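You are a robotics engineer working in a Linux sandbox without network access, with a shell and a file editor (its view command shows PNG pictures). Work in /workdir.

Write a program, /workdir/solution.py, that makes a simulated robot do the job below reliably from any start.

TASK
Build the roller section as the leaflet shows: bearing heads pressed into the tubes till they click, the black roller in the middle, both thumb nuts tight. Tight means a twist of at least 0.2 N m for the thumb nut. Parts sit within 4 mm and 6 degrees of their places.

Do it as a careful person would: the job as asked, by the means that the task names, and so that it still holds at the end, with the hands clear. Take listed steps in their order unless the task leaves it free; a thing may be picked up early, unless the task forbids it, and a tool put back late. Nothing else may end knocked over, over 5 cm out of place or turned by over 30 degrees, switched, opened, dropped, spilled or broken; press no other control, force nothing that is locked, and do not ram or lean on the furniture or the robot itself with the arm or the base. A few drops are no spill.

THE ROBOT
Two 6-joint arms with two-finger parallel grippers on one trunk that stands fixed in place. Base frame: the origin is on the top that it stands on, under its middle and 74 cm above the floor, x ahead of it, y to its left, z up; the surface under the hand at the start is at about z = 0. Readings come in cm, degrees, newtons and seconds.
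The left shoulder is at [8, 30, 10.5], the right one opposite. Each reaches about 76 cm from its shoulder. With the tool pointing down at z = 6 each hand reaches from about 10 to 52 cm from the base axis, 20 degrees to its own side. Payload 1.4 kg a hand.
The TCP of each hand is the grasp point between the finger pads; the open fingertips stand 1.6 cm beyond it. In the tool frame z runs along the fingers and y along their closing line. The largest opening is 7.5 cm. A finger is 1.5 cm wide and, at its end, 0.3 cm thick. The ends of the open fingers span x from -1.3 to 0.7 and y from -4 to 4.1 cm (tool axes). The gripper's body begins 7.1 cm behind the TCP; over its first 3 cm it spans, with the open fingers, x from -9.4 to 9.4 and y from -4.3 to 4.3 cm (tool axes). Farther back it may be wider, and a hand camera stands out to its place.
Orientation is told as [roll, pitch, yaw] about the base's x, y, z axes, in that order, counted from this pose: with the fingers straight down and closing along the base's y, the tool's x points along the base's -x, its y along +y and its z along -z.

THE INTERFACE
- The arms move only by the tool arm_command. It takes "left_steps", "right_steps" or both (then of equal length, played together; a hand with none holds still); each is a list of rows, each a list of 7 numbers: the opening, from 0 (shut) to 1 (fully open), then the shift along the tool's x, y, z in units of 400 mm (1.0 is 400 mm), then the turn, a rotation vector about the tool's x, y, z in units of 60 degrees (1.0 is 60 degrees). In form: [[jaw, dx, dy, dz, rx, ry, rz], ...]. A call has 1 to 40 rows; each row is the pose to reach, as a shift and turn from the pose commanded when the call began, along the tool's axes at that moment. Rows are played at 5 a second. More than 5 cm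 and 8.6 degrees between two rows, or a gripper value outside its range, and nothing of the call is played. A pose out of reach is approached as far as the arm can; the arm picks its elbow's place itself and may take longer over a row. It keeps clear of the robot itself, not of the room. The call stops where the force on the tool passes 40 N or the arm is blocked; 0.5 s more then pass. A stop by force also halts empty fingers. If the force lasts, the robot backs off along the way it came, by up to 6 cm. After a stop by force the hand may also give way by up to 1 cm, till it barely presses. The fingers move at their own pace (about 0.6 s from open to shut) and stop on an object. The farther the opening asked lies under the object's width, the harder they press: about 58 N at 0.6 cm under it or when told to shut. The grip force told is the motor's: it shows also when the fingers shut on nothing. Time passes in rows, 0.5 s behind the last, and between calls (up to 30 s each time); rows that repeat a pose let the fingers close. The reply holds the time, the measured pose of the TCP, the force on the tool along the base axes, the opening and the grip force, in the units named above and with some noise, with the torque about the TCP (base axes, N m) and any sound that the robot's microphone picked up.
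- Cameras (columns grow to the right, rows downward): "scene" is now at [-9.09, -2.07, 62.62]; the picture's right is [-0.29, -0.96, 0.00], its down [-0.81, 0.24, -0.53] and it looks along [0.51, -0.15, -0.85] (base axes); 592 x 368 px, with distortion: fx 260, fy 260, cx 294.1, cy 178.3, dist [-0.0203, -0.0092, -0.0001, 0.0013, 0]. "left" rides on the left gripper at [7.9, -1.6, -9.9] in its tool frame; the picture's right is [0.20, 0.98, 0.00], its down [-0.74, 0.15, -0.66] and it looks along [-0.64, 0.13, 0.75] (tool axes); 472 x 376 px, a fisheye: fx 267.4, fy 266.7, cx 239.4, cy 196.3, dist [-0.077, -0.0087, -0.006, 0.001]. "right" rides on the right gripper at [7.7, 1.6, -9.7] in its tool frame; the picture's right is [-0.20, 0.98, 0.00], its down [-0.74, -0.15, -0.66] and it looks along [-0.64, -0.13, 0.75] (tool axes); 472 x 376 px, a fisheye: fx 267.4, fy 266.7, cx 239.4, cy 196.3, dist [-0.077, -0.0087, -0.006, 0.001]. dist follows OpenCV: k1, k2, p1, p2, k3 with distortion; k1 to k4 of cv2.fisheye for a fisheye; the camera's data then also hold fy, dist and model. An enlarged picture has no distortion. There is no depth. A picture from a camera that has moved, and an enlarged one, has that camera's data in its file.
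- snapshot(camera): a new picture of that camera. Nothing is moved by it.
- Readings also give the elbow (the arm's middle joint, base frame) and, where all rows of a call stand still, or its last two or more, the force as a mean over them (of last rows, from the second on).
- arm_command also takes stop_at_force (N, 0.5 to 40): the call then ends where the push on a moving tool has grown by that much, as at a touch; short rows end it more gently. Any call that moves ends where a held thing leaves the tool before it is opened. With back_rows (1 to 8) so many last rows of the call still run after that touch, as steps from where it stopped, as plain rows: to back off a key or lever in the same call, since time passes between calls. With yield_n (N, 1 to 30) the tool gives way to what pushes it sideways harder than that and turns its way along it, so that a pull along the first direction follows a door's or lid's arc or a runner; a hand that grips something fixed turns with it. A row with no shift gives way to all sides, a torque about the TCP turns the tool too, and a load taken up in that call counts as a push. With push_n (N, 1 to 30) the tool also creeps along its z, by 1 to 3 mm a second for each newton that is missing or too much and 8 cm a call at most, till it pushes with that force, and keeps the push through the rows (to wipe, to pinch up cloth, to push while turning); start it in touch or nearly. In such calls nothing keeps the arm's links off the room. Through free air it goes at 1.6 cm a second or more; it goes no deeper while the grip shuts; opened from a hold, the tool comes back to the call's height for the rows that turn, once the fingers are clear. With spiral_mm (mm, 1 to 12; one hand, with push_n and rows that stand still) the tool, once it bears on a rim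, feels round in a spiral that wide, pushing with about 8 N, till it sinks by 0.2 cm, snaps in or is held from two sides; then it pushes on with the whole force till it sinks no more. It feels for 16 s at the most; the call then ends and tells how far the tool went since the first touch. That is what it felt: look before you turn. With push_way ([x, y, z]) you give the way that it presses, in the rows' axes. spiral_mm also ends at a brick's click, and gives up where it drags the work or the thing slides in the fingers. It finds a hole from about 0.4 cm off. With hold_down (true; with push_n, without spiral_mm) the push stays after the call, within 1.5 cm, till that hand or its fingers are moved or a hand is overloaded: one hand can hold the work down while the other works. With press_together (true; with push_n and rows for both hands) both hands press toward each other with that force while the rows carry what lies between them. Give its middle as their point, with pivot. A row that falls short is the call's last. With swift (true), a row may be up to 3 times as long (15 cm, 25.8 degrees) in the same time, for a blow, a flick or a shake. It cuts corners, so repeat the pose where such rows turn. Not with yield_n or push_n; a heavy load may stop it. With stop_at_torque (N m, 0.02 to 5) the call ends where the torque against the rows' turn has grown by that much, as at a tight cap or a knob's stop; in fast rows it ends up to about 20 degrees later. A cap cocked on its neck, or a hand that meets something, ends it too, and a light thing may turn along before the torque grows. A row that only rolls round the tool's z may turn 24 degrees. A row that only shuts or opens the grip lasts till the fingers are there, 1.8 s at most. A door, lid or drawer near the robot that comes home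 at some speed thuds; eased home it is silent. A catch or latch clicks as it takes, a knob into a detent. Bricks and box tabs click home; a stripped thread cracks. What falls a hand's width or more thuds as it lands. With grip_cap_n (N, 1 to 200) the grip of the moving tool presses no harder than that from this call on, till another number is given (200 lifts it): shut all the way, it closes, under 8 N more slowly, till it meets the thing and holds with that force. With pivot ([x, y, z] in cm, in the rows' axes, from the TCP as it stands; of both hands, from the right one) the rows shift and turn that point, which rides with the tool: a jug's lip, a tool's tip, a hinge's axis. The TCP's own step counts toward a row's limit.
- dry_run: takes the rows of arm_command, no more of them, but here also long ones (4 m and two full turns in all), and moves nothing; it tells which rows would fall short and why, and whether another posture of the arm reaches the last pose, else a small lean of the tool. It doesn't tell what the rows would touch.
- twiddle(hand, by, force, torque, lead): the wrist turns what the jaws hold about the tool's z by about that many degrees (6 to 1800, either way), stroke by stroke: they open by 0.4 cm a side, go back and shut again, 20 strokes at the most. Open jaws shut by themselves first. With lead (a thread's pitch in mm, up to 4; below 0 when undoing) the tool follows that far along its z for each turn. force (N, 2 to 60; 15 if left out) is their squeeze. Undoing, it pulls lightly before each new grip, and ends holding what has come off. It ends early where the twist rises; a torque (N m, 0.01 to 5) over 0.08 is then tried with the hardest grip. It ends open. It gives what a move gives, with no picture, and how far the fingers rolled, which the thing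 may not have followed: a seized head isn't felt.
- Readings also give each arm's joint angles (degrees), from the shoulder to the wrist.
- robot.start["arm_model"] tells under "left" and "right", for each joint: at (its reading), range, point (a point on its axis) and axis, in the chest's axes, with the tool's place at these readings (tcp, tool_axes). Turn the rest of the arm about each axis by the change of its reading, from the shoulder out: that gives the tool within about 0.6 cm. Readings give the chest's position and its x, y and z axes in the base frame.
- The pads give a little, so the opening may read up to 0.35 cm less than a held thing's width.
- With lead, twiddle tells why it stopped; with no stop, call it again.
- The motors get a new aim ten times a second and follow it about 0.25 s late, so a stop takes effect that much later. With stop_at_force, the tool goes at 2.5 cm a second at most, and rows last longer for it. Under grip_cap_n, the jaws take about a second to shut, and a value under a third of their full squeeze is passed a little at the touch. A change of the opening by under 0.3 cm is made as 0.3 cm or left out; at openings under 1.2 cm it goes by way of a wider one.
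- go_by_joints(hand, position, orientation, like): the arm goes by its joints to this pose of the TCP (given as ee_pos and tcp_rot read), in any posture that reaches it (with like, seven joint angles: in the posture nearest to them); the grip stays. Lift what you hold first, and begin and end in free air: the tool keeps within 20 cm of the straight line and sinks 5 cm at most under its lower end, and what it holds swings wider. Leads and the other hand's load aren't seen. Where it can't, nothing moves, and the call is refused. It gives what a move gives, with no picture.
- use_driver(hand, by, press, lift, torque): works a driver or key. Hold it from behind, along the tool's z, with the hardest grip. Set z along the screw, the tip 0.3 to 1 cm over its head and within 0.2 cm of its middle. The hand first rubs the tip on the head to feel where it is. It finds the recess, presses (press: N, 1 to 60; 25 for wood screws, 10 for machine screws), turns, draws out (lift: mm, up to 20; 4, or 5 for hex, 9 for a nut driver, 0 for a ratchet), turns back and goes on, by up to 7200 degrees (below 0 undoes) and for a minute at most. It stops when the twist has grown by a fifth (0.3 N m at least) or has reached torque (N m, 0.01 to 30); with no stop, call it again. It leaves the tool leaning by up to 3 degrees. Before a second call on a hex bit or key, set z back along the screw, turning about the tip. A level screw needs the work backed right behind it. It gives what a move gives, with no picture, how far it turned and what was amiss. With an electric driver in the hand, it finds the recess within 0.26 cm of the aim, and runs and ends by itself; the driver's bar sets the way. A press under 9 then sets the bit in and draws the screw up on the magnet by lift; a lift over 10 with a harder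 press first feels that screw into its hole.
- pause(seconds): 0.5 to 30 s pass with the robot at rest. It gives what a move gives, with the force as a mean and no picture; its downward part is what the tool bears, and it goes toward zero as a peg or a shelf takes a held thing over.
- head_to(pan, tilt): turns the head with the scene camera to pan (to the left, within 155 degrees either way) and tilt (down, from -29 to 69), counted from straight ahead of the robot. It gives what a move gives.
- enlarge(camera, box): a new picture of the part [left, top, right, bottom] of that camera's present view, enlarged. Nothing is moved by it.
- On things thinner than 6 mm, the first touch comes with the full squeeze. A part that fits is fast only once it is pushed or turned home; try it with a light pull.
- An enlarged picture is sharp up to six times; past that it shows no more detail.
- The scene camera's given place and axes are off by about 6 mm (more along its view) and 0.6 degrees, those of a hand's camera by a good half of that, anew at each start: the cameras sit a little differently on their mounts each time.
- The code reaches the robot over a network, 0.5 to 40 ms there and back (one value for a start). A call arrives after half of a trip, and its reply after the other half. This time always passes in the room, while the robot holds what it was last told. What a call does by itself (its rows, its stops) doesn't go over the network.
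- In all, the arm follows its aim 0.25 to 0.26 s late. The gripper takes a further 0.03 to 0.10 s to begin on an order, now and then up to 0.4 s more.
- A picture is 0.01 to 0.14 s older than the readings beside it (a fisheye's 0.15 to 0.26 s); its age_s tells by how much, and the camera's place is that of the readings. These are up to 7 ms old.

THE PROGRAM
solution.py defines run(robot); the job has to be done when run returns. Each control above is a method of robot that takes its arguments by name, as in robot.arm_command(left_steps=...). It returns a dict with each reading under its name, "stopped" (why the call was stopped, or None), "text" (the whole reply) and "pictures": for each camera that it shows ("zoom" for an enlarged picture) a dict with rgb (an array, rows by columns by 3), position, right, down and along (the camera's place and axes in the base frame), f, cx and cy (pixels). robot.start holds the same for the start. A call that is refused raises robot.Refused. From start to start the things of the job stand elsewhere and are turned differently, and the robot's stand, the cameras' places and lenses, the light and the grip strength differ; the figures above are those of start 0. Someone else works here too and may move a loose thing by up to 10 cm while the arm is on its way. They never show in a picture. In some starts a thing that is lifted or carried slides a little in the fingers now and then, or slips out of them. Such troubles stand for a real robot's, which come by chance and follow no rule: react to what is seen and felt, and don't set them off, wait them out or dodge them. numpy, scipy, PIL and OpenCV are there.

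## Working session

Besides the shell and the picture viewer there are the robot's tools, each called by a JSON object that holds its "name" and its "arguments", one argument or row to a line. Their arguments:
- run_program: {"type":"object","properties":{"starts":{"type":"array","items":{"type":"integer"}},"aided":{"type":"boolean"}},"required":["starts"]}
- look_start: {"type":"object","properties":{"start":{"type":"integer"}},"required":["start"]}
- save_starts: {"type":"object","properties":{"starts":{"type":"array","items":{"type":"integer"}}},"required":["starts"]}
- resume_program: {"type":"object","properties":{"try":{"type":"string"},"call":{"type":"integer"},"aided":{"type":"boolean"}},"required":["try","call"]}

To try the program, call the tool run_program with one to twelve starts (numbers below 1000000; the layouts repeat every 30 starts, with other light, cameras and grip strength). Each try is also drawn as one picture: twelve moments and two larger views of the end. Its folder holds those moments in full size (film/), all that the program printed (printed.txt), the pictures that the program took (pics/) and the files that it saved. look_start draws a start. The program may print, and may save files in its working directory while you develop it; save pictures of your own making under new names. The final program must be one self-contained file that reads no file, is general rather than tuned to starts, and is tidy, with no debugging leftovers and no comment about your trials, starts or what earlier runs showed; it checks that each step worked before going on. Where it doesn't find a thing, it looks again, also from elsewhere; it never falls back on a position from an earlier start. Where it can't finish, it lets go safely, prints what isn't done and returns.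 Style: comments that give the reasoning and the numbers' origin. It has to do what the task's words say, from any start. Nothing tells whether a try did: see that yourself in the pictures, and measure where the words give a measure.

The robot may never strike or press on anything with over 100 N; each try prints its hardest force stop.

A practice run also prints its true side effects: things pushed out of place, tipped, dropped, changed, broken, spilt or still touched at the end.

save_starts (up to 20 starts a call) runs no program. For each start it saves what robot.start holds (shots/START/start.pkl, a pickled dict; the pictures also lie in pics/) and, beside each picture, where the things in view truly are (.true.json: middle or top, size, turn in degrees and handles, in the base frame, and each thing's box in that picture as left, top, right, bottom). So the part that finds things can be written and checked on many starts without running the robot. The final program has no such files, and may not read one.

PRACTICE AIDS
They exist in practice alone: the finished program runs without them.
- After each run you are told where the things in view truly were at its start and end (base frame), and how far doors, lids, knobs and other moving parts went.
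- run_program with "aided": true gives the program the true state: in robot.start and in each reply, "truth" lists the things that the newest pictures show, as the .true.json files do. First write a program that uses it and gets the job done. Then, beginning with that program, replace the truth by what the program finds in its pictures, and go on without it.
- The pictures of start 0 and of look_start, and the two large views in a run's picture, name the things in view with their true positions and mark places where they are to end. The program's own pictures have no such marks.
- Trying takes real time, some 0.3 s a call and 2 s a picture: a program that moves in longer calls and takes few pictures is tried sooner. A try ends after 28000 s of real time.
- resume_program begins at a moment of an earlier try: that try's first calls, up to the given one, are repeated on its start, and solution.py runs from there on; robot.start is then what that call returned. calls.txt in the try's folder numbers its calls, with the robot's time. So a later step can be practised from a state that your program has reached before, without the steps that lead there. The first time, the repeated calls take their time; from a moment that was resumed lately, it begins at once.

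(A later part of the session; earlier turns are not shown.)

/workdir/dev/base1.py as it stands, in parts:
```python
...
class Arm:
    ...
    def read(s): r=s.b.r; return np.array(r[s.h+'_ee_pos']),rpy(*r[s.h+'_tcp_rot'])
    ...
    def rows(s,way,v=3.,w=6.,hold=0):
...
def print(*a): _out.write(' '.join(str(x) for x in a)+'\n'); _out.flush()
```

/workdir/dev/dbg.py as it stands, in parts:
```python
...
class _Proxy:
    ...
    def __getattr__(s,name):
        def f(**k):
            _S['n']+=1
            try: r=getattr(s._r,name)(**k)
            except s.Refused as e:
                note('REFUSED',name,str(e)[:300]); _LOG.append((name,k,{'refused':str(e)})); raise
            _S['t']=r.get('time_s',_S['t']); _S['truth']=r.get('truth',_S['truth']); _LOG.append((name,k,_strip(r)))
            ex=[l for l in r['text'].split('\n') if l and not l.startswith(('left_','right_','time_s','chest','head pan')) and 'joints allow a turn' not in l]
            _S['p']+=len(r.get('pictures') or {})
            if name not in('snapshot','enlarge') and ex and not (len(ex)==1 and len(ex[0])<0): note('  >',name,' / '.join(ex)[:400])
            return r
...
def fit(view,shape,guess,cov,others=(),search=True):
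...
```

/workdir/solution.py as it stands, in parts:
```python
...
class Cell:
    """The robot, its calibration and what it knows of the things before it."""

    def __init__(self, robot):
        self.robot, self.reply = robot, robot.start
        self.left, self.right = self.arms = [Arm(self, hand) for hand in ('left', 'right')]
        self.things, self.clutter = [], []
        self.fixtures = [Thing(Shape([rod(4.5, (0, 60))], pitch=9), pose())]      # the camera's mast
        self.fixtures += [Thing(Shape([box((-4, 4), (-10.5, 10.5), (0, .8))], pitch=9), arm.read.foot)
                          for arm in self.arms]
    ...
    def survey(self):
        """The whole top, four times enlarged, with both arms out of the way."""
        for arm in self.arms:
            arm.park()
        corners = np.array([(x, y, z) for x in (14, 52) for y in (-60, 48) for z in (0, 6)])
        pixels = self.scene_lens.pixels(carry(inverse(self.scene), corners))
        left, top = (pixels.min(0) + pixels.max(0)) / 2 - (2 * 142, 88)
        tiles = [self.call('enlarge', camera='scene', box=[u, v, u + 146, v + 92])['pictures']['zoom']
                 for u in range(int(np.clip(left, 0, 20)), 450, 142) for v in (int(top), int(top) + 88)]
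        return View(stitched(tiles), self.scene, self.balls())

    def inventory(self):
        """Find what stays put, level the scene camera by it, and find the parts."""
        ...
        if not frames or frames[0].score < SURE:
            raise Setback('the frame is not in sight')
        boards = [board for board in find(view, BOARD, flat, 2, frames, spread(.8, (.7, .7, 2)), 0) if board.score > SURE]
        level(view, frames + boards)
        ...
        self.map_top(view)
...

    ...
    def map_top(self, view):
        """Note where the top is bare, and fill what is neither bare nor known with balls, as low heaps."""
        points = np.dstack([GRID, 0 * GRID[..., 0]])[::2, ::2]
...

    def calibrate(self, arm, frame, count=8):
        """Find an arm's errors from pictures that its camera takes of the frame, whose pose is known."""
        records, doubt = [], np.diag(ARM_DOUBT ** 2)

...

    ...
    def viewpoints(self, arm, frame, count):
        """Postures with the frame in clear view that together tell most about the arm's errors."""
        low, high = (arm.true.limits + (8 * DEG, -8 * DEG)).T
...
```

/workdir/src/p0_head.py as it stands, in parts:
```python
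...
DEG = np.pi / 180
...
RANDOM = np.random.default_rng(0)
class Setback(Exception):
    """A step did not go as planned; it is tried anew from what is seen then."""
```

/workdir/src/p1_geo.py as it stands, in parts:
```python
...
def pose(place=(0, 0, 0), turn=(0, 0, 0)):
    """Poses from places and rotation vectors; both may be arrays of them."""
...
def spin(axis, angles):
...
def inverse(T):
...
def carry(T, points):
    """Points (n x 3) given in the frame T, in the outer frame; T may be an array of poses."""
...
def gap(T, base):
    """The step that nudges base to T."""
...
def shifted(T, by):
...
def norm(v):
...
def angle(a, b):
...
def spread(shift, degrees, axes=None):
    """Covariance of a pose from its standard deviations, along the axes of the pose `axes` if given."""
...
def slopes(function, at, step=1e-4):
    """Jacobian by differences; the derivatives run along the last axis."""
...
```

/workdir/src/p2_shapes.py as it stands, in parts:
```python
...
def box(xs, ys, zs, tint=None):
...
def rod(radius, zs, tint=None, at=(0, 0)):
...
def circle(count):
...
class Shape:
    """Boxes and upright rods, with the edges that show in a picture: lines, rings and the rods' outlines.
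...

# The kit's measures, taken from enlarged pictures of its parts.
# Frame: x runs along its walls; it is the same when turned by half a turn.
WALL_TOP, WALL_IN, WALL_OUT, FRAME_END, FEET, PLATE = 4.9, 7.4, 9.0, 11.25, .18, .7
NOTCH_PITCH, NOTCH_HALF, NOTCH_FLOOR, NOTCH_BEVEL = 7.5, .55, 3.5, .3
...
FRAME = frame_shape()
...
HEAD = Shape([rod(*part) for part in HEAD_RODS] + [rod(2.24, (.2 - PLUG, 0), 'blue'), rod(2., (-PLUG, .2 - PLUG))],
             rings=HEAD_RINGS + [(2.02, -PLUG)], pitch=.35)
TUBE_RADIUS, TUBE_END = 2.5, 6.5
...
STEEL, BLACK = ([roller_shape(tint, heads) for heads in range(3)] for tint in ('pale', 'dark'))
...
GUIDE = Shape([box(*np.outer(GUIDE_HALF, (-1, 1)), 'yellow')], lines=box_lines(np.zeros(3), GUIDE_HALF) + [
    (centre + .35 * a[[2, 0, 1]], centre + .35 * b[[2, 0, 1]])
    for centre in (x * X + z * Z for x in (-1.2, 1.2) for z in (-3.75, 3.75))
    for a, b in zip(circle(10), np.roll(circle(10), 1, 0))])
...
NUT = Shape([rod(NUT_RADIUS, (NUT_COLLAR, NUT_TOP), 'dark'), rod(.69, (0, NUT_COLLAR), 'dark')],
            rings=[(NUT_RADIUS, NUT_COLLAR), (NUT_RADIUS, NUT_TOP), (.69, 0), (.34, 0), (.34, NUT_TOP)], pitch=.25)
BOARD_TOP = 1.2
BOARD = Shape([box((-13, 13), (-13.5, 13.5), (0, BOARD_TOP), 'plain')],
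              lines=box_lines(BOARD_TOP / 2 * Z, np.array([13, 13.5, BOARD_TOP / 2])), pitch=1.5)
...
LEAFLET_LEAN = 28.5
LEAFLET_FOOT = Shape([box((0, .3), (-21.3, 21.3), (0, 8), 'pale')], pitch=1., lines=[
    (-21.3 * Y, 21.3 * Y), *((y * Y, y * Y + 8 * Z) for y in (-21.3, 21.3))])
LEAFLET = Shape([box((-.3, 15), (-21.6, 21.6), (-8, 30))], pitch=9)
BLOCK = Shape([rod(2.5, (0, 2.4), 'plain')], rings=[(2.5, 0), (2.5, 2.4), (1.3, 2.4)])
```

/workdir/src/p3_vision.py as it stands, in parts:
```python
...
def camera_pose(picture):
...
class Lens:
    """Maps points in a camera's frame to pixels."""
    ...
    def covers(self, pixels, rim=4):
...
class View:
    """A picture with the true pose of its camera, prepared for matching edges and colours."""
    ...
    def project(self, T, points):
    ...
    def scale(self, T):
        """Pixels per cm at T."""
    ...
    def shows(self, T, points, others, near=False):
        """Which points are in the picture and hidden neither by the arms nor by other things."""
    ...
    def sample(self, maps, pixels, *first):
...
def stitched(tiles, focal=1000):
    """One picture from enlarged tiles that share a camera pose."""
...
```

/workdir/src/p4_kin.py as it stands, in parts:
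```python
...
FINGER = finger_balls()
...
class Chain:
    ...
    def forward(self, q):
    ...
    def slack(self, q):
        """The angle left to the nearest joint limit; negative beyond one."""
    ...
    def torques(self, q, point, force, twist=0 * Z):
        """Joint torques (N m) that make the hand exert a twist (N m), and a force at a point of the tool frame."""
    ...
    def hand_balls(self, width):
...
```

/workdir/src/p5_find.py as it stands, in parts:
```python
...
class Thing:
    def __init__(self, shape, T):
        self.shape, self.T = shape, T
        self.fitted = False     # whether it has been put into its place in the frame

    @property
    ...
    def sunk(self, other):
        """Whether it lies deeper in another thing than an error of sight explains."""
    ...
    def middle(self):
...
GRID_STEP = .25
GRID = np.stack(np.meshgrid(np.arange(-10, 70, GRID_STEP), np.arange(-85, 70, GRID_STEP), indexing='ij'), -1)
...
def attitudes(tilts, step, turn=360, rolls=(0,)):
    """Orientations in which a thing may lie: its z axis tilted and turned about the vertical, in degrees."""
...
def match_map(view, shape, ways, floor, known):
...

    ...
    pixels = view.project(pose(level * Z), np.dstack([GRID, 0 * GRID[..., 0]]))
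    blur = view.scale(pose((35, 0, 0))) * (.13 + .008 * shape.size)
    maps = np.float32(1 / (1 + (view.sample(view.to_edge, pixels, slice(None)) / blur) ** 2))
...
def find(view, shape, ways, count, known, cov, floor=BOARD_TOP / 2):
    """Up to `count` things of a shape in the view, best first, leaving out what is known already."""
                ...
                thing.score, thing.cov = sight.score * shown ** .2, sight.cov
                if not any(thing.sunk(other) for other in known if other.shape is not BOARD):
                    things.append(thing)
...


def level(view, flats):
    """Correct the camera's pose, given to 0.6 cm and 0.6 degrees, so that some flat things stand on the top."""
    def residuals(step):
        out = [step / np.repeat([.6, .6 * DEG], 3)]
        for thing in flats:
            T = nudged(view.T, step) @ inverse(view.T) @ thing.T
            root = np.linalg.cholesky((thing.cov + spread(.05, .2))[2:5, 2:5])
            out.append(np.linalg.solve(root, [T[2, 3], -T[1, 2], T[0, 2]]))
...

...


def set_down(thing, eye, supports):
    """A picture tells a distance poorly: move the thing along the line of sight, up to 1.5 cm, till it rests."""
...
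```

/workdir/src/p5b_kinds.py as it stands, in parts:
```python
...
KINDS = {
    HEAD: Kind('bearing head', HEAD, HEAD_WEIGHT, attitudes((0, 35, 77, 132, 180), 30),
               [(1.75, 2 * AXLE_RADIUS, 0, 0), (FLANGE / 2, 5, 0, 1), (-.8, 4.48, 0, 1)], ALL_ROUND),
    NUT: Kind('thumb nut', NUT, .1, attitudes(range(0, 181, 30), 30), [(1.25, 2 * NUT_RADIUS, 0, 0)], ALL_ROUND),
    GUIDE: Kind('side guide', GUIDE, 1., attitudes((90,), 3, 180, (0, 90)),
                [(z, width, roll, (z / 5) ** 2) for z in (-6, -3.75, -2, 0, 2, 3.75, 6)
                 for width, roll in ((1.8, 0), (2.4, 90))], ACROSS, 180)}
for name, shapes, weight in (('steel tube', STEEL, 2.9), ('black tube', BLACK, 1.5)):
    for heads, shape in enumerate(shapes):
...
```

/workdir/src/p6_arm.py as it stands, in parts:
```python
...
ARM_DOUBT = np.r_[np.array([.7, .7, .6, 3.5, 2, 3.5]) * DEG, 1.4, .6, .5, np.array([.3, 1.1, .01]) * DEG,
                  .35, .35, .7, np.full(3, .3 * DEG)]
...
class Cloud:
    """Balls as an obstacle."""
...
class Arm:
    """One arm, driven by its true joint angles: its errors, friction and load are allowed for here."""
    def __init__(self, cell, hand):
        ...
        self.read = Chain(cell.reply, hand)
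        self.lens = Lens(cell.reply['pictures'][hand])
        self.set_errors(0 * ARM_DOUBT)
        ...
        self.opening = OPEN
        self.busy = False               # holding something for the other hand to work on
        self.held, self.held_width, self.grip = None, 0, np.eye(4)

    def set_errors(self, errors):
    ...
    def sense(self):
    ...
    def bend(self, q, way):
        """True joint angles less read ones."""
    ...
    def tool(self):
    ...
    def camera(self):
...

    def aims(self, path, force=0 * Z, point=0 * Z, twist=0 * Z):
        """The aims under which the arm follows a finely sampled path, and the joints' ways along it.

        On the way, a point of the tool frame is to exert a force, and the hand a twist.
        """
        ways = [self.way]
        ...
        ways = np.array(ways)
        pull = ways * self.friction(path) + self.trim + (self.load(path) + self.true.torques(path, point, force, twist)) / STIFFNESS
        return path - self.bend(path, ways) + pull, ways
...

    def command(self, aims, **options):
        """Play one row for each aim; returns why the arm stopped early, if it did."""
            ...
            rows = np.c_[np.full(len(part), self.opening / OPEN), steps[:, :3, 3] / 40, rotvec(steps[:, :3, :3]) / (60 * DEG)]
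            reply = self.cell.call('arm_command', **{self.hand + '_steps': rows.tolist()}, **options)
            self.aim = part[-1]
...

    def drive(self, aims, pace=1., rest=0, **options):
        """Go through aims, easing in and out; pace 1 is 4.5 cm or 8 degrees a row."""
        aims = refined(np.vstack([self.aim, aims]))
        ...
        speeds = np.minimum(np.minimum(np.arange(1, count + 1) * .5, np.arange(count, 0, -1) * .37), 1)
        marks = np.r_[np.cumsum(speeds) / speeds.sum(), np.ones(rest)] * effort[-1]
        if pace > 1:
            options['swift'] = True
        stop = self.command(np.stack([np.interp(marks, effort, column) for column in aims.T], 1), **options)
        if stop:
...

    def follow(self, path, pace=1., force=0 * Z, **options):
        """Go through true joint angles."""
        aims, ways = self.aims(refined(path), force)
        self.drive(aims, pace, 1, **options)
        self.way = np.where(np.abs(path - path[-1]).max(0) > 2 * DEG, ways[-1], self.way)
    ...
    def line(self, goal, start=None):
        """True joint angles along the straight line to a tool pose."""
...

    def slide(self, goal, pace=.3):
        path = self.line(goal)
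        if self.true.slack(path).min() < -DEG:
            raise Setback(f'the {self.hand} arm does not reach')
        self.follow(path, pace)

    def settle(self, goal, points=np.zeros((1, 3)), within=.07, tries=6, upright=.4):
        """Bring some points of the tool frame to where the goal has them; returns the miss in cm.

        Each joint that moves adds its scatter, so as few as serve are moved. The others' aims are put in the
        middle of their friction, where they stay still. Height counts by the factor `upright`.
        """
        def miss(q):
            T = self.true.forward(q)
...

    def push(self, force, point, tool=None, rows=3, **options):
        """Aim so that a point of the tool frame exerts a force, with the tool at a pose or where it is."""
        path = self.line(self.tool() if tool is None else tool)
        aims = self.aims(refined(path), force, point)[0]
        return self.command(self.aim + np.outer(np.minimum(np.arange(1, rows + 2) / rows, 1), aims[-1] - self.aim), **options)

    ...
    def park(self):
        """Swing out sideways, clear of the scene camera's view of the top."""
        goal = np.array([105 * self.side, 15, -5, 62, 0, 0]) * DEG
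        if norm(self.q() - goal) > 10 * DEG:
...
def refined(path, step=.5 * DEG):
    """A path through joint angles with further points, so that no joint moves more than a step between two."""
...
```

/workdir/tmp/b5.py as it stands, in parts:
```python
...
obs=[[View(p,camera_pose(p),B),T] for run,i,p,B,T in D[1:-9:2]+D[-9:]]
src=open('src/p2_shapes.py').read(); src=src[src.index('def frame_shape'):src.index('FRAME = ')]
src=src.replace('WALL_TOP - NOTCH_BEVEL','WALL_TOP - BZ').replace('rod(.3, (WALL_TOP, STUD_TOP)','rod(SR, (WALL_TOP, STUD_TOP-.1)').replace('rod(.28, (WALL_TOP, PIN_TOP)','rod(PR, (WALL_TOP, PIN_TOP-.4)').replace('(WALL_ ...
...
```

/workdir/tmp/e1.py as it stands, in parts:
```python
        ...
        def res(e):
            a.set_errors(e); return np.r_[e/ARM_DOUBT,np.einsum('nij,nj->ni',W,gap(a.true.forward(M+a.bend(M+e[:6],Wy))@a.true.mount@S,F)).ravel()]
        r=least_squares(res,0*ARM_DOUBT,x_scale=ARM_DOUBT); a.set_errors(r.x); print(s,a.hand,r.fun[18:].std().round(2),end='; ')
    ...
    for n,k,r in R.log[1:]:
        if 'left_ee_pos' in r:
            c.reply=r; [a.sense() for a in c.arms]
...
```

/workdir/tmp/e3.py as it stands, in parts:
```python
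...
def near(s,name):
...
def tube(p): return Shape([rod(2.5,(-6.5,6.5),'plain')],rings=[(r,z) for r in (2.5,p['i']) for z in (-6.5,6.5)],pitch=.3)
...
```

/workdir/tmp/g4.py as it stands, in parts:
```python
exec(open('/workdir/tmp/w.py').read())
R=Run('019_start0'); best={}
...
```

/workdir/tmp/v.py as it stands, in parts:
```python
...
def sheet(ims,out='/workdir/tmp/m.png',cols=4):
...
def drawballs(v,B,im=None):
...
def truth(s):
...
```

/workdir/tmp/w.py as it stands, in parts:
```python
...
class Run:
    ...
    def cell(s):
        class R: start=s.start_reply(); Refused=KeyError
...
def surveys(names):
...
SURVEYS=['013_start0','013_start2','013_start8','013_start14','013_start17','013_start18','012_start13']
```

```bash
cd /workdir; cp -r src tmp/src_v1; python - <<'E'
def sub(p,a,b,n=1):
    s=open(p).read(); assert a in s,(p,a[:60]); open(p,'w').write(s.replace(a,b) if n==0 else s.replace(a,b,n))
p='src/p2_shapes.py'
sub(p,'''

# The kit's measures''','''

class Assembly:
    """Shapes at fixed poses, which serve together as one shape."""

    def __init__(self, parts):
        self.parts = [(shape, T, inverse(T)) for shape, T, *_ in parts]
        self.points = np.vstack([carry(T, shape.points) for shape, T, _ in self.parts])
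        self.skin = np.vstack([carry(T, shape.skin) for shape, T, _ in self.parts])
        self.tints = np.concatenate([shape.tints for shape, *_ in self.parts])
        self.low, self.high = (f(np.vstack([self.points, self.skin]), 0) for f in (np.min, np.max))
        self.middle, self.size = (self.low + self.high) / 2, norm(self.high - self.low)

    def distance(self, points):
        return np.min([shape.distance(carry(back, points)) for shape, _, back in self.parts], 0)

    def hides(self, eye, points, shrink=.02):
        return np.any([shape.hides(carry(back, eye[None])[0], carry(back, points), shrink)
                       for shape, _, back in self.parts], 0)

    def outline(self, eye):
        edges = [(T, *shape.outline(carry(back, eye[None])[0])) for shape, T, back in self.parts]
        points = np.vstack([carry(T, points) for T, points, _ in edges])
        keep = ~self.hides(eye, points)
        return points[keep], np.vstack([ways @ T[:3, :3].T for T, _, ways in edges])[keep]


# The kit's measures''')
p='src/p5_find.py'
sub(p,'''        self.fitted = False     # whether it has been put into its place in the frame
''','')
sub(p,"blur = view.scale(pose((35, 0, 0))) * (.13 + .008 * shape.size)","blur = view.lens.focal[0] / (1.25 * eye[2]) * (.13 + .008 * shape.size)")
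sub(p,"if not any(thing.sunk(other) for other in known if other.shape is not BOARD):","if not any(thing.sunk(other) for other in known if BOARD not in (shape, other.shape)):")
sub(p,'''def level(view, flats):
    """Correct the camera's pose, given to 0.6 cm and 0.6 degrees, so that some flat things stand on the top."""''','''def level(view, flats, things):
    """Correct the camera's pose, given to 0.6 cm and 0.6 degrees, so that the flat things stand on the top."""''')
sub(p,'''    for thing in flats:
        T = camera @ inverse(view.T) @ thing.T
        place =''','''    for thing in things:
        thing.T = camera @ inverse(view.T) @ thing.T
    for thing in flats:
        T = thing.T
        place =''')
p='src/p6_arm.py'
sub(p,'''    def slide(self, goal, pace=.3):
        path = self.line(goal)
        if self.true.slack(path).min() < -DEG:
            raise Setback(f'the {self.hand} arm does not reach')
        self.follow(path, pace)
''','''    def slide(self, goal, pace=.3):
        path = self.line(goal)
        if self.true.slack(path).min() < -DEG:
            raise Setback(f'the {self.hand} arm does not reach')
        self.follow(path, pace)

    def draw_off(self, by, pace=.2):
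        """Shift the hand straight, as far of the way as the arm reaches."""
        path = self.line(shifted(self.tool(), by))
        path = path[np.logical_and.accumulate(self.true.slack(path) > -DEG)]
        if len(path) > 1:
            self.follow(path, pace)
''')
sub(p,'''        """Swing out sideways, clear of the scene camera's view of the top."""
        goal = np.array([105 * self.side, 15, -5, 62, 0, 0]) * DEG''','''        """Swing out sideways, clear of the scene camera's view; a loaded hand stays over the top."""
        goal = np.array([(10 if self.held else 105) * self.side, 15, -5, 62, 0, 0]) * DEG''')
sub(p,"        self.busy = False  ","        self.calibrated = False\n        self.busy = False  ")
sub(p,'''    def aims(self, path, force=0 * Z, point=0 * Z, twist=0 * Z):
        """The aims under which the arm follows a finely sampled path, and the joints' ways along it.

        On the way, a point of the tool frame is to exert a force, and the hand a twist.
        """''','''    def aims(self, path, force, point=0 * Z):
        """The aims under which the arm follows a finely sampled path, and the joints' ways along it.

        On the way, a point of the tool frame is to exert a force.
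        """''')
sub(p,"self.true.torques(path, point, force, twist)","self.true.torques(path, point, force)")
sub(p,'''    def drive(self, aims, pace=1., rest=0, **options):
        """Go through aims, easing in and out; pace 1 is 4.5 cm or 8 degrees a row."""''','''    def drive(self, aims, pace=1.):
        """Go through aims, easing in and out; pace 1 is 4.5 cm or 8 degrees a row."""''')
sub(p,"np.ones(rest)] * effort[-1]\n        if pace > 1:\n            options['swift'] = True\n","1] * effort[-1]\n")
sub(p,"for column in aims.T], 1), **options)","for column in aims.T], 1), swift=pace > 1)")
sub(p,"def follow(self, path, pace=1., force=0 * Z, **options):","def follow(self, path, pace=1., force=0 * Z):")
sub(p,"self.drive(aims, pace, 1, **options)","self.drive(aims, pace)")
sub(p,"def command(self, aims, **options):","def command(self, aims, swift=False):")
sub(p,"**{self.hand + '_steps': rows.tolist()}, **options)","swift=swift, **{self.hand + '_steps': rows.tolist()})")
sub(p,'''    def push(self, force, point, tool=None, rows=3, **options):
        """Aim so that a point of the tool frame exerts a force, with the tool at a pose or where it is."""
        path = self.line(self.tool() if tool is None else tool)
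        aims = self.aims(refined(path), force, point)[0]
        return self.command(self.aim + np.outer(np.minimum(np.arange(1, rows + 2) / rows, 1), aims[-1] - self.aim), **options)''','''    def push(self, force, point=0 * Z):
        """Aim so that a point of the tool frame exerts a force where it is; returns why the arm stopped, if it did."""
        aim = self.aims(self.q()[None], force, point)[0][0]
        return self.command(self.aim + np.outer((.35, .7, 1, 1), aim - self.aim))''')
E
cat > src/p7_cell.py <<'E'
# ---------------------------------------------------------------- the work place

SURE = .9      # a match of the right thing scores 1 to 1.4, a chance one seldom reaches this
FLAT_DOUBT = spread(.8, (.7, .7, 2))
# What a survey looks for, large and telling things first: the ways each may lie, a match's doubt, and the floor.
SOUGHT = {BLOCK: ([pose()], spread((.7, .7, .1), .3), BOARD_TOP),
          **{shape: (KINDS[shape].ways, KINDS[shape].doubt, BOARD_TOP / 2)
             for shape in (*BLACK[::-1], *STEEL[::-1], GUIDE, HEAD, NUT)},
          BOARD: (attitudes((0,), 1, rolls=range(0, 180, 3)), FLAT_DOUBT, 0)}
LOOKOUTS = [(x, y, 0) for x in (38, 20) for y in (25, -35, -5, 45, -55)]


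def blocks(*boxes):
    return Thing(Shape([box(*ranges) for ranges in boxes], pitch=9), pose())


class Cell:
    """The robot, its calibration and what it knows of the things before it."""

    def __init__(self, robot):
        self.robot, self.reply = robot, robot.start
        self.left, self.right = self.arms = [Arm(self, hand) for hand in ('left', 'right')]
        self.frame, self.things, self.cradles, self.decoys = None, [], [], []
        self.missing = [BLOCK, BLACK[0]] + 2 * [STEEL[0], GUIDE, NUT, BOARD] + 6 * [HEAD]
        self.fixtures = [Thing(Shape([rod(4.5, (0, 60))], pitch=9), pose())]      # the camera's mast
        self.fixtures += [Thing(Shape([box((-4, 4), (-10.5, 10.5), (0, .8))], pitch=9), arm.read.foot)
                          for arm in self.arms]
        # Till the top has been seen, all of it counts as full, and its far side as walled off.
        self.leaflet = blocks(((52, 70), (-60, 60), (0, 30)))
        self.clutter, self.bare = [blocks(((15, 56), (-60, 60), (0, 7)))], np.zeros((0, 4))
        self.scene, self.scene_lens = None, None
        self.moved, self.heard = False, ''

    def call(self, name, **arguments):
        reply = getattr(self.robot, name)(**arguments)
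        self.heard += reply.get('heard') or ''
        if 'left_ee_pos' in reply:
            self.reply, self.moved = reply, name != 'pause'
            for arm in self.arms:
                arm.sense()
        return reply

    def other(self, arm):
        return self.right if arm is self.left else self.left

    def holder(self, thing):
        return next((arm for arm in self.arms if arm.held is thing), None)

    def all_of(self, *shapes):
        return [thing for thing in self.things if thing.shape in shapes]

    def surroundings(self, *but):
        return [thing for thing in self.things + self.fixtures + self.clutter + [self.leaflet] if thing not in but]

    def body(self, arm):
        return [Cloud(part) for part in np.split(arm.balls(), [2 * len(FINGER), len(arm.true.hand_balls(0))])]

    def obstacles(self, arm, *but):
        return self.surroundings(arm.held, *but) + self.body(self.other(arm))

    def balls(self):
        return np.vstack([arm.balls() for arm in self.arms])

    def travel(self, arm, q, margin=2.):
        """Go to a posture; the other arm, unless it is at work, first makes way if it is near."""
        other = self.other(arm)
        if not other.busy and arm.room(q[None], self.body(other), far=12, top=False)[0] < 10:
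            other.park()
        arm.travel(q, margin)

    # Pictures.

    def look(self, arm, box=None):
        """A view by the hand's camera, enlarged if a box is given."""
        if self.moved:
            self.call('pause', seconds=.5)      # a picture is up to 0.26 s old, and the arm 0.25 s late
        if box is None:
            picture = self.call('snapshot', camera=arm.hand)['pictures'][arm.hand]
        else:
            picture = self.call('enlarge', camera=arm.hand, box=[int(c) for c in box])['pictures']['zoom']
        return View(picture, arm.camera(), self.balls())

    def close_up(self, arm, points, margin=1.3):
        """A view of some points by the hand's camera, enlarged as far as they allow."""
        local = carry(inverse(arm.camera()), points)
        pixels = arm.lens.pixels(local)
        pixels = pixels[arm.lens.covers(pixels)]
        if not len(pixels):
            return self.look(arm)
        half = (pixels.max(0) - pixels.min(0)) / 2 + margin * arm.lens.focal / norm(local).mean()
        half = np.maximum(half, max(half.max() * .6, 35))
        corners = np.clip((pixels.max(0) + pixels.min(0)) / 2 + np.outer((-1, 1), half), 0, arm.lens.size)
        return self.look(arm, None if half.max() > 150 else corners.ravel())

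    def survey(self):
        """The whole top, four times enlarged, with both arms out of the way."""
        if self.scene is None:
            self.call('head_to', pan=0, tilt=55)
            picture = self.call('snapshot', camera='scene')['pictures']['scene']
            self.scene, self.scene_lens = camera_pose(picture), Lens(picture)
        for arm in sorted(self.arms, key=lambda arm: -arm.tool()[2, 3]):
            arm.park()
        corners = np.array([(x, y, z) for x in (14, 52) for y in (-60, 48) for z in (0, 6)])
        pixels = self.scene_lens.pixels(carry(inverse(self.scene), corners))
        left, top = (pixels.min(0) + pixels.max(0)) / 2 - (2 * 142, 88)
        tiles = [self.call('enlarge', camera='scene', box=[u, v, u + 146, v + 92])['pictures']['zoom']
                 for u in range(int(np.clip(left, 0, 20)), 450, 142) for v in (int(top), int(top) + 88)]
        return View(stitched(tiles), self.scene, self.balls())

    def vantages(self, arm, points, distances, slant, share=1.):
        """Postures in which the hand's camera shows a share of some points, at most `slant` off the vertical."""
        low, high = (arm.true.limits + (8 * DEG, -8 * DEG)).T
        q = RANDOM.uniform(np.maximum(low, np.array([-90, -20, -60, -70, -60, -110]) * DEG),
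                           np.minimum(high, np.array([90, 70, 70, 110, 60, 110]) * DEG), (100000, 6))
        eyes = arm.true.forward(q) @ arm.true.mount
        toward = eyes[:, :3, 3] - points.mean(0)
        keep = (norm(toward) > distances[0]) & (norm(toward) < distances[1]) & (angle(toward, Z) < slant)
        local = carry(inverse(eyes[keep]), points)
        pixels = arm.lens.pixels(local)
        # The hand fills the picture's lower part.
        q = q[keep][(arm.lens.covers(pixels) & (local[..., 2] > 5) & (pixels[..., 1] < 225)).mean(1) >= share][:400]
        return q[arm.room(q, self.surroundings(arm.held), far=5) > 4]

    # Keeping track of things.

    def sight(self, view, thing, cov):
        """A thing's pose in a view. Where it matches poorly near its known pose, a wider range is tried too."""
        others = [other for other in self.things if other is not thing]
        sight = fit(view, thing.shape, thing.T, cov, others)
        for wider, penalty in ((1, 0), (9, .07), (9, .07)):
            if sight.edges < .9:
                rival = fit(view, thing.shape, thing.T, wider * cov, others)
                sight = rival if rival.score - penalty > sight.score else sight
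        note('  sight', thing.name, sight.edges, sight.colour, sight.count,
             gap(sight.T, thing.T)[:3], angle(sight.T[:3, 2], thing.T[:3, 2]) / DEG, true_error(thing, sight.T))
        return sight

    def stands(self, view, thing, within=.8):
        """Whether a view shows a thing where it is thought to be."""
        sight = self.sight(view, thing, spread(.3, 1 if thing.shape.size > 10 else 4))
        ends = np.array([thing.shape.low, thing.shape.high]) * (Z if thing.kind else 1)
        return sight.score > SURE - .1 and norm(carry(sight.T, ends) - carry(thing.T, ends)).max() < within

    def lose(self, thing):
        self.things.remove(thing)
        self.missing.append(thing.shape)
        if thing.shape is BOARD:
            self.cradles = []

    def take_stock(self):
        """See in a survey whether all is where it is thought to be, and look for what is not."""
        view, first = self.survey(), self.frame is None
        if first or not self.stands(view, self.frame, .4):
            self.find_frame(view)
        if first:
            leaning = [spin(Z, yaw * DEG) @ spin(Y, LEAFLET_LEAN * DEG) for yaw in range(-15, 16, 2)]
            for foot in find(view, LEAFLET_FOOT, leaning, 1, self.things, spread((1, 1, .15), (.3, .5, 2)), 0):
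                self.leaflet = Thing(LEAFLET, foot.T) if foot.score > SURE else self.leaflet
        for thing in list(self.things):
            if thing is not self.frame and not self.holder(thing) and not self.stands(view, thing):
                self.lose(thing)
        found = self.find_missing(view, SOUGHT)
        if first:
            level(view, [self.frame] + self.all_of(BOARD), self.things + [self.leaflet])
            self.scene = view.T
        for thing in found:
            if thing.kind:
                set_down(thing, view.T[:3, 3], self.all_of(BOARD))
        self.map_top(view)
        # A tube that lies level on a board has not rolled off, so it lies in its cradle.
        self.cradles += [tube.T for tube in self.all_of(*STEEL, *BLACK)
                         if tube in found and abs(tube.T[2, 2]) < .1 and abs(tube.T[2, 3] - TUBE_RADIUS - BOARD_TOP) < .5
                         and all(norm(tube.T[:3, 3] - cradle[:3, 3]) > 4 for cradle in self.cradles)]

    def find_frame(self, view):
        """Its x axis is to point away from the left arm; once it holds parts, they tell its ends apart."""
        shape = self.frame.shape if self.frame else FRAME
        ways = attitudes((0,), 1, rolls=range(0, 180 if shape is FRAME else 360, 3))
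        found = find(view, shape, ways, 1, [], spread((.8, .8, .05), (.1, .1, 2)) if self.frame else FLAT_DOUBT, FEET)
        if not found or found[0].score < SURE:
            raise Setback('the frame is not in sight')
        if shape is FRAME and found[0].T[:3, 0] @ (1, -.3, 0) < 0:
            found[0].T = found[0].T @ spin(Z, np.pi)
        self.things = found + [thing for thing in self.things if thing is not self.frame]
        self.frame = found[0]
        note('frame', self.frame.score, self.frame.T[:3, 3], self.frame.T[:3, 0])

    def find_missing(self, view, shapes, least=SURE):
        """Search a view for the missing things of some shapes; returns those found."""
        found = []
        for shape in shapes:
            if shape in self.missing:
                ways, doubt, floor = SOUGHT[shape]
                decoys = [decoy for decoy in self.decoys if decoy.shape is shape]
                known = self.things + decoys + [self.leaflet] * (self.leaflet.shape is LEAFLET)
                for thing in find(view, shape, ways, self.missing.count(shape), known, doubt, floor):
                    note('found', thing.name, thing.score, thing.middle(), true_error(thing) if thing.kind else '')
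                    if thing.score > least:
                        self.missing.remove(shape)
                        self.things.append(thing)
                        found.append(thing)
        return found

    def look_around(self, shape, places):
        """Search for a missing part from above, with a hand's camera, at one place after the other."""
        for place in np.array(places, float):
            arm = min(self.arms, key=lambda arm: norm(place - arm.true.foot[:3, 3]) + 25 * bool(arm.held))
            patch = place + 9 * circle(8)
            postures = self.vantages(arm, patch, (24, 34), 40 * DEG)
            if len(postures):
                self.travel(arm, postures[norm(postures - arm.q()).argmin()])
                view = self.close_up(arm, patch, 4)
                for thing in self.find_missing(view, [shape]):
                    set_down(thing, view.T[:3, 3], self.all_of(BOARD))
                    return True
        return False

    def in_stock(self, *shapes):
        """The known parts of some shapes; if there are none, all of the top is searched."""
        for shape in shapes:
            if not self.all_of(*shapes) and shape in self.missing:
                self.take_stock()
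                if not self.all_of(shape) and not self.look_around(shape, LOOKOUTS):
                    self.decoys = []        # one of them may have been the real thing after all
                    self.find_missing(self.survey(), [shape], SURE - .2)
        if not self.all_of(*shapes):
            raise Setback(f'no {KINDS[shapes[0]].name} is in sight')
        return self.all_of(*shapes)

    def map_top(self, view):
        """Note where the top is bare, and fill what is neither bare nor known with balls, as low heaps."""
        points = np.dstack([GRID, 0 * GRID[..., 0]])[::2, ::2]
        pixels = view.project(pose(), points)
        bare = view.sample(view.colours['top'], pixels) & view.lens.covers(pixels)
        heaped = ~bare & (points[..., 0] > 12)
        heaped[heaped] = view.shows(pose(), points[heaped], self.things + [self.leaflet], near=True)
        room, height = (2 * GRID_STEP * cv2.distanceTransform(np.uint8(mask), cv2.DIST_L2, 5)
                        for mask in (cv2.medianBlur(np.uint8(bare), 3), heaped))
        self.bare = np.dstack([points, room])[::4, ::4].reshape(-1, 4)
        heaps = np.dstack([points, np.minimum(height - .5, 6)])[::3, ::3].reshape(-1, 4)
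        kept = np.zeros((1, 4))
        for ball in heaps[np.argsort(-heaps[:, 3])][:np.sum(heaps[:, 3] > 1)]:
            if (norm(kept[:, :3] - ball[:3]) - .7 * kept[:, 3]).min() > 0:
                kept = np.vstack([kept, ball])
        self.clutter = [Cloud(kept[side]) for side in (kept[:, 1] > 0, kept[:, 1] <= 0) if side.any()]

    # Calibration.

    def calibrate(self, arm, count=8):
        """Find an arm's errors from pictures that its camera takes of the frame, whose pose is known."""
        frame, records, doubt = self.frame, [], np.diag(ARM_DOUBT ** 2)

        def misplaced(errors, motors, way, seen):
            arm.set_errors(errors)
            q = motors + arm.bend(motors + errors[:6], way)
            return gap(arm.true.forward(q) @ arm.true.mount @ seen, frame.T)

        def residuals(errors):
            weights, *rest = map(np.array, zip(*records))
            return np.r_[errors / ARM_DOUBT, np.einsum('nij,nj->ni', weights, misplaced(errors, *rest)).ravel()]

        arm.set_errors(0 * ARM_DOUBT)
        for q in self.viewpoints(arm, count):
            arm.travel(q, 3.5)
            view, errors, motors = self.look(arm), arm.errors, arm.motors
            effect = slopes(lambda e: misplaced(e, motors, arm.way, inverse(view.T) @ frame.T), errors)
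            cov = 1.5 * effect @ doubt @ effect.T + spread(.15, .3)
            others = [thing for thing in self.things if thing is not frame]
            sight = max((fit(view, FRAME, frame.T, cov, others) for _ in range(3)), key=lambda sight: sight.score)
            sight = fit(view, FRAME, sight.T, spread(1, 3), others, search=False)
            note('cal', arm.hand, sight.edges, sight.count, gap(sight.T, frame.T))
            if sight.edges > .55:
                # Beyond the fit, the joints' play leaves about 0.04 cm and 0.1 degrees unexplained.
                weight = np.linalg.inv(np.linalg.cholesky(sight.cov + spread(.04, .1)))
                records.append((weight, motors, arm.way, inverse(view.T) @ sight.T))
                solved = least_squares(residuals, errors, loss='soft_l1', x_scale=ARM_DOUBT, max_nfev=12)
                errors, doubt = solved.x, np.linalg.inv(solved.jac.T @ solved.jac)
            arm.set_errors(errors)
        note('errors', arm.hand, errors / np.r_[[DEG] * 6, [1] * 3, [DEG] * 3, [1] * 3, [DEG] * 3], solved.fun[len(errors):].std())
        if len(records) < count - 2 or solved.fun[len(errors):].std() > 2:
            raise Setback(f'the {arm.hand} camera\'s pictures of the frame do not agree')
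        if not self.stands(self.survey(), frame, .25):
            raise Setback('the frame was moved while it was looked at')
        arm.calibrated = True

    def viewpoints(self, arm, count):
        """Postures with the frame in clear view that together tell most about the arm's errors."""
        corners = np.array([(x, y, WALL_TOP) for x in (-FRAME_END, -4, 4, FRAME_END) for y in (-WALL_OUT, WALL_OUT)])
        q = self.vantages(arm, carry(self.frame.T, corners), (18, 36), 58 * DEG, .75)
        if len(q) < count:
            raise Setback(f'the {arm.hand} camera cannot be brought to look at the frame')
        seen = inverse(arm.true.forward(q) @ arm.true.mount) @ self.frame.T

        def misplaced(errors):
            arm.set_errors(errors)
            return gap(arm.true.forward(q + arm.bend(q, 0)) @ arm.true.mount @ seen, self.frame.T)

        errors = arm.errors
        effects = slopes(misplaced, errors) * ARM_DOUBT / np.r_[[.06] * 3, [.15 * DEG] * 3][:, None]
        arm.set_errors(errors)
        known, chosen = np.eye(len(errors)), []
        for _ in range(count):
            gains = np.linalg.slogdet(known + np.swapaxes(effects, 1, 2) @ effects)[1]
            gains[chosen] = 0
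            chosen.append(gains.argmax())
            known += effects[chosen[-1]].T @ effects[chosen[-1]]
        tour = [arm.q()]
        while chosen:
            chosen.sort(key=lambda i: -np.abs(q[i] - tour[-1]).max())
            tour.append(q[chosen.pop()])
        return tour[1:]


E
cat > tmp/f3.py <<'E'
exec(open('/workdir/tmp/w.py').read())
ims=[]; TR=[]
def true_error(thing,T=None):
    m=thing.middle(); n={'steel tube':'steel','black tube':'rubber'}.get(thing.name,thing.name)
    c=[t for t in TR if n in t['name'] and 'centre' in t]
    if not c: return ''
    t=min(c,key=lambda t:norm(np.array(t['centre'])-m)); return f"{(m-t['centre']).round(1)} t{t['tilt']}/{angle(thing.T[:3,2],Z)/DEG:.0f}"
_n=note
def note(*a): pass
for name in sys.argv[2:]:
    name=SURVEYS[int(name)] if name.isdigit() else name; (s,v),=surveys([name]); R=Run(name); c=R.cell(); c.survey=lambda:v; t=time.time(); TR=truth(s)
    c.take_stock(); e={id(t):true_error(t) for t in c.things}
    print('==',s,f'{time.time()-t:.0f}s missing',[KINDS[k].name if k in KINDS else 'board' if k is BOARD else 'block' for k in c.missing],'leaflet',c.leaflet.shape is LEAFLET,'cradles',len(c.cradles),'frame',e[id(c.frame)],'boards',[(round(t.score,2),t.T[:2,3].round(1).tolist()) for t in c.all_of(BOARD,BLOCK)])
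    print('   ','; '.join(f"{t.name.split()[-1]} {t.score:.2f} {e[id(t)]}" for t in c.things if t.kind and (t.score<1.05 or norm(np.array(e[id(t)].split(']')[0][1:].split(),float))>1.0)),flush=True)
    im=drawballs(v,np.vstack([k.balls for k in c.clutter]))
    for th in c.things+[c.leaflet]:
        for p in v.project(th.T,th.shape.skin if th is c.leaflet else v.edges(th.shape,th.T)[0]): cv2.circle(im,(int(p[0]),int(p[1])),2,(255,0,255),-1)
    for p in v.project(pose(),c.bare[c.bare[:,3]>4,:3]): cv2.circle(im,(int(p[0]),int(p[1])),3,(255,255,255),-1)
    ims.append(cv2.resize(im,None,fx=.42,fy=.42,interpolation=cv2.INTER_AREA))
sheet(ims,cols=1,out=f'/workdir/tmp/m{sys.argv[1]}.png')
E
export OMP_NUM_THREADS=1; python tmp/f3.py a 0 1 2 3 019_start6 > tmp/a.txt 2>&1 & python tmp/f3.py b 4 5 6 019_start11 > tmp/b.txt 2>&1; wait; cat tmp/a.txt tmp/b.txt
```

```text
== 0 30s missing [] leaflet True cradles 3 frame [ 0.3 -0.1 -0. ] t0/0 boards [(np.float64(1.22), [42.7, 27.7]), (np.float64(1.27), [37.6, 19.8]), (np.float64(1.13), [37.6, -35.6])]
    nut 1.07 [-0.9 -1.   2.1] t57/58
== 2 31s missing [] leaflet True cradles 3 frame [ 0.5  0.2 -0. ] t0/0 boards [(np.float64(1.2), [43.2, 27.9]), (np.float64(1.22), [38.3, -35.4]), (np.float64(1.17), [37.6, 20.4])]
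    
== 8 30s missing [] leaflet True cradles 3 frame [-0.  0. -0.] t0/0 boards [(np.float64(1.25), [38.9, 22.1]), (np.float64(1.34), [33.6, 14.6]), (np.float64(1.21), [32.3, -40.5])]
    
== 14 31s missing [] leaflet True cradles 3 frame [ 0.5 -0.4 -0. ] t0/0 boards [(np.float64(1.25), [42.9, 22.9]), (np.float64(1.35), [37.9, 14.9]), (np.float64(1.26), [37.9, -40.9])]
    tube 1.14 [ 2.8 -0.   0.4] t90/87
== 6 33s missing [] leaflet True cradles 3 frame [-0.1 -0.8 -0. ] t0/0 boards [(np.float64(1.17), [38.1, 26.5]), (np.float64(1.2), [32.5, 18.8]), (np.float64(1.19), [32.0, -36.3])]
    guide 1.39 [-0.7 -0.8  0.1] t0/90
== 17 30s missing [] leaflet True cradles 3 frame [-0. -0. -0.] t0/0 boards [(np.float64(1.28), [42.3, 41.7]), (np.float64(1.31), [37.3, 34.5]), (np.float64(1.17), [36.9, -21.1])]
    
== 18 28s missing [] leaflet True cradles 3 frame [-0.2  0.1 -0. ] t0/0 boards [(np.float64(1.14), [42.9, 37.6]), (np.float64(1.13), [37.1, 29.6]), (np.float64(1.13), [37.4, -25.4])]
    nut 1.03 [-0.4  0.2 -0. ] t17/18
== 13 31s missing [] leaflet True cradles 3 frame [ 0.4  0.2 -0. ] t0/0 boards [(np.float64(1.3), [37.0, 29.0]), (np.float64(1.23), [31.5, -35.7]), (np.float64(1.18), [32.3, 21.6])]
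    
== 11 30s missing [] leaflet True cradles 3 frame [ 0.1  0.2 -0. ] t0/0 boards [(np.float64(1.16), [42.6, 29.4]), (np.float64(1.24), [37.5, 21.4]), (np.float64(1.15), [35.9, -34.9])]
    
```

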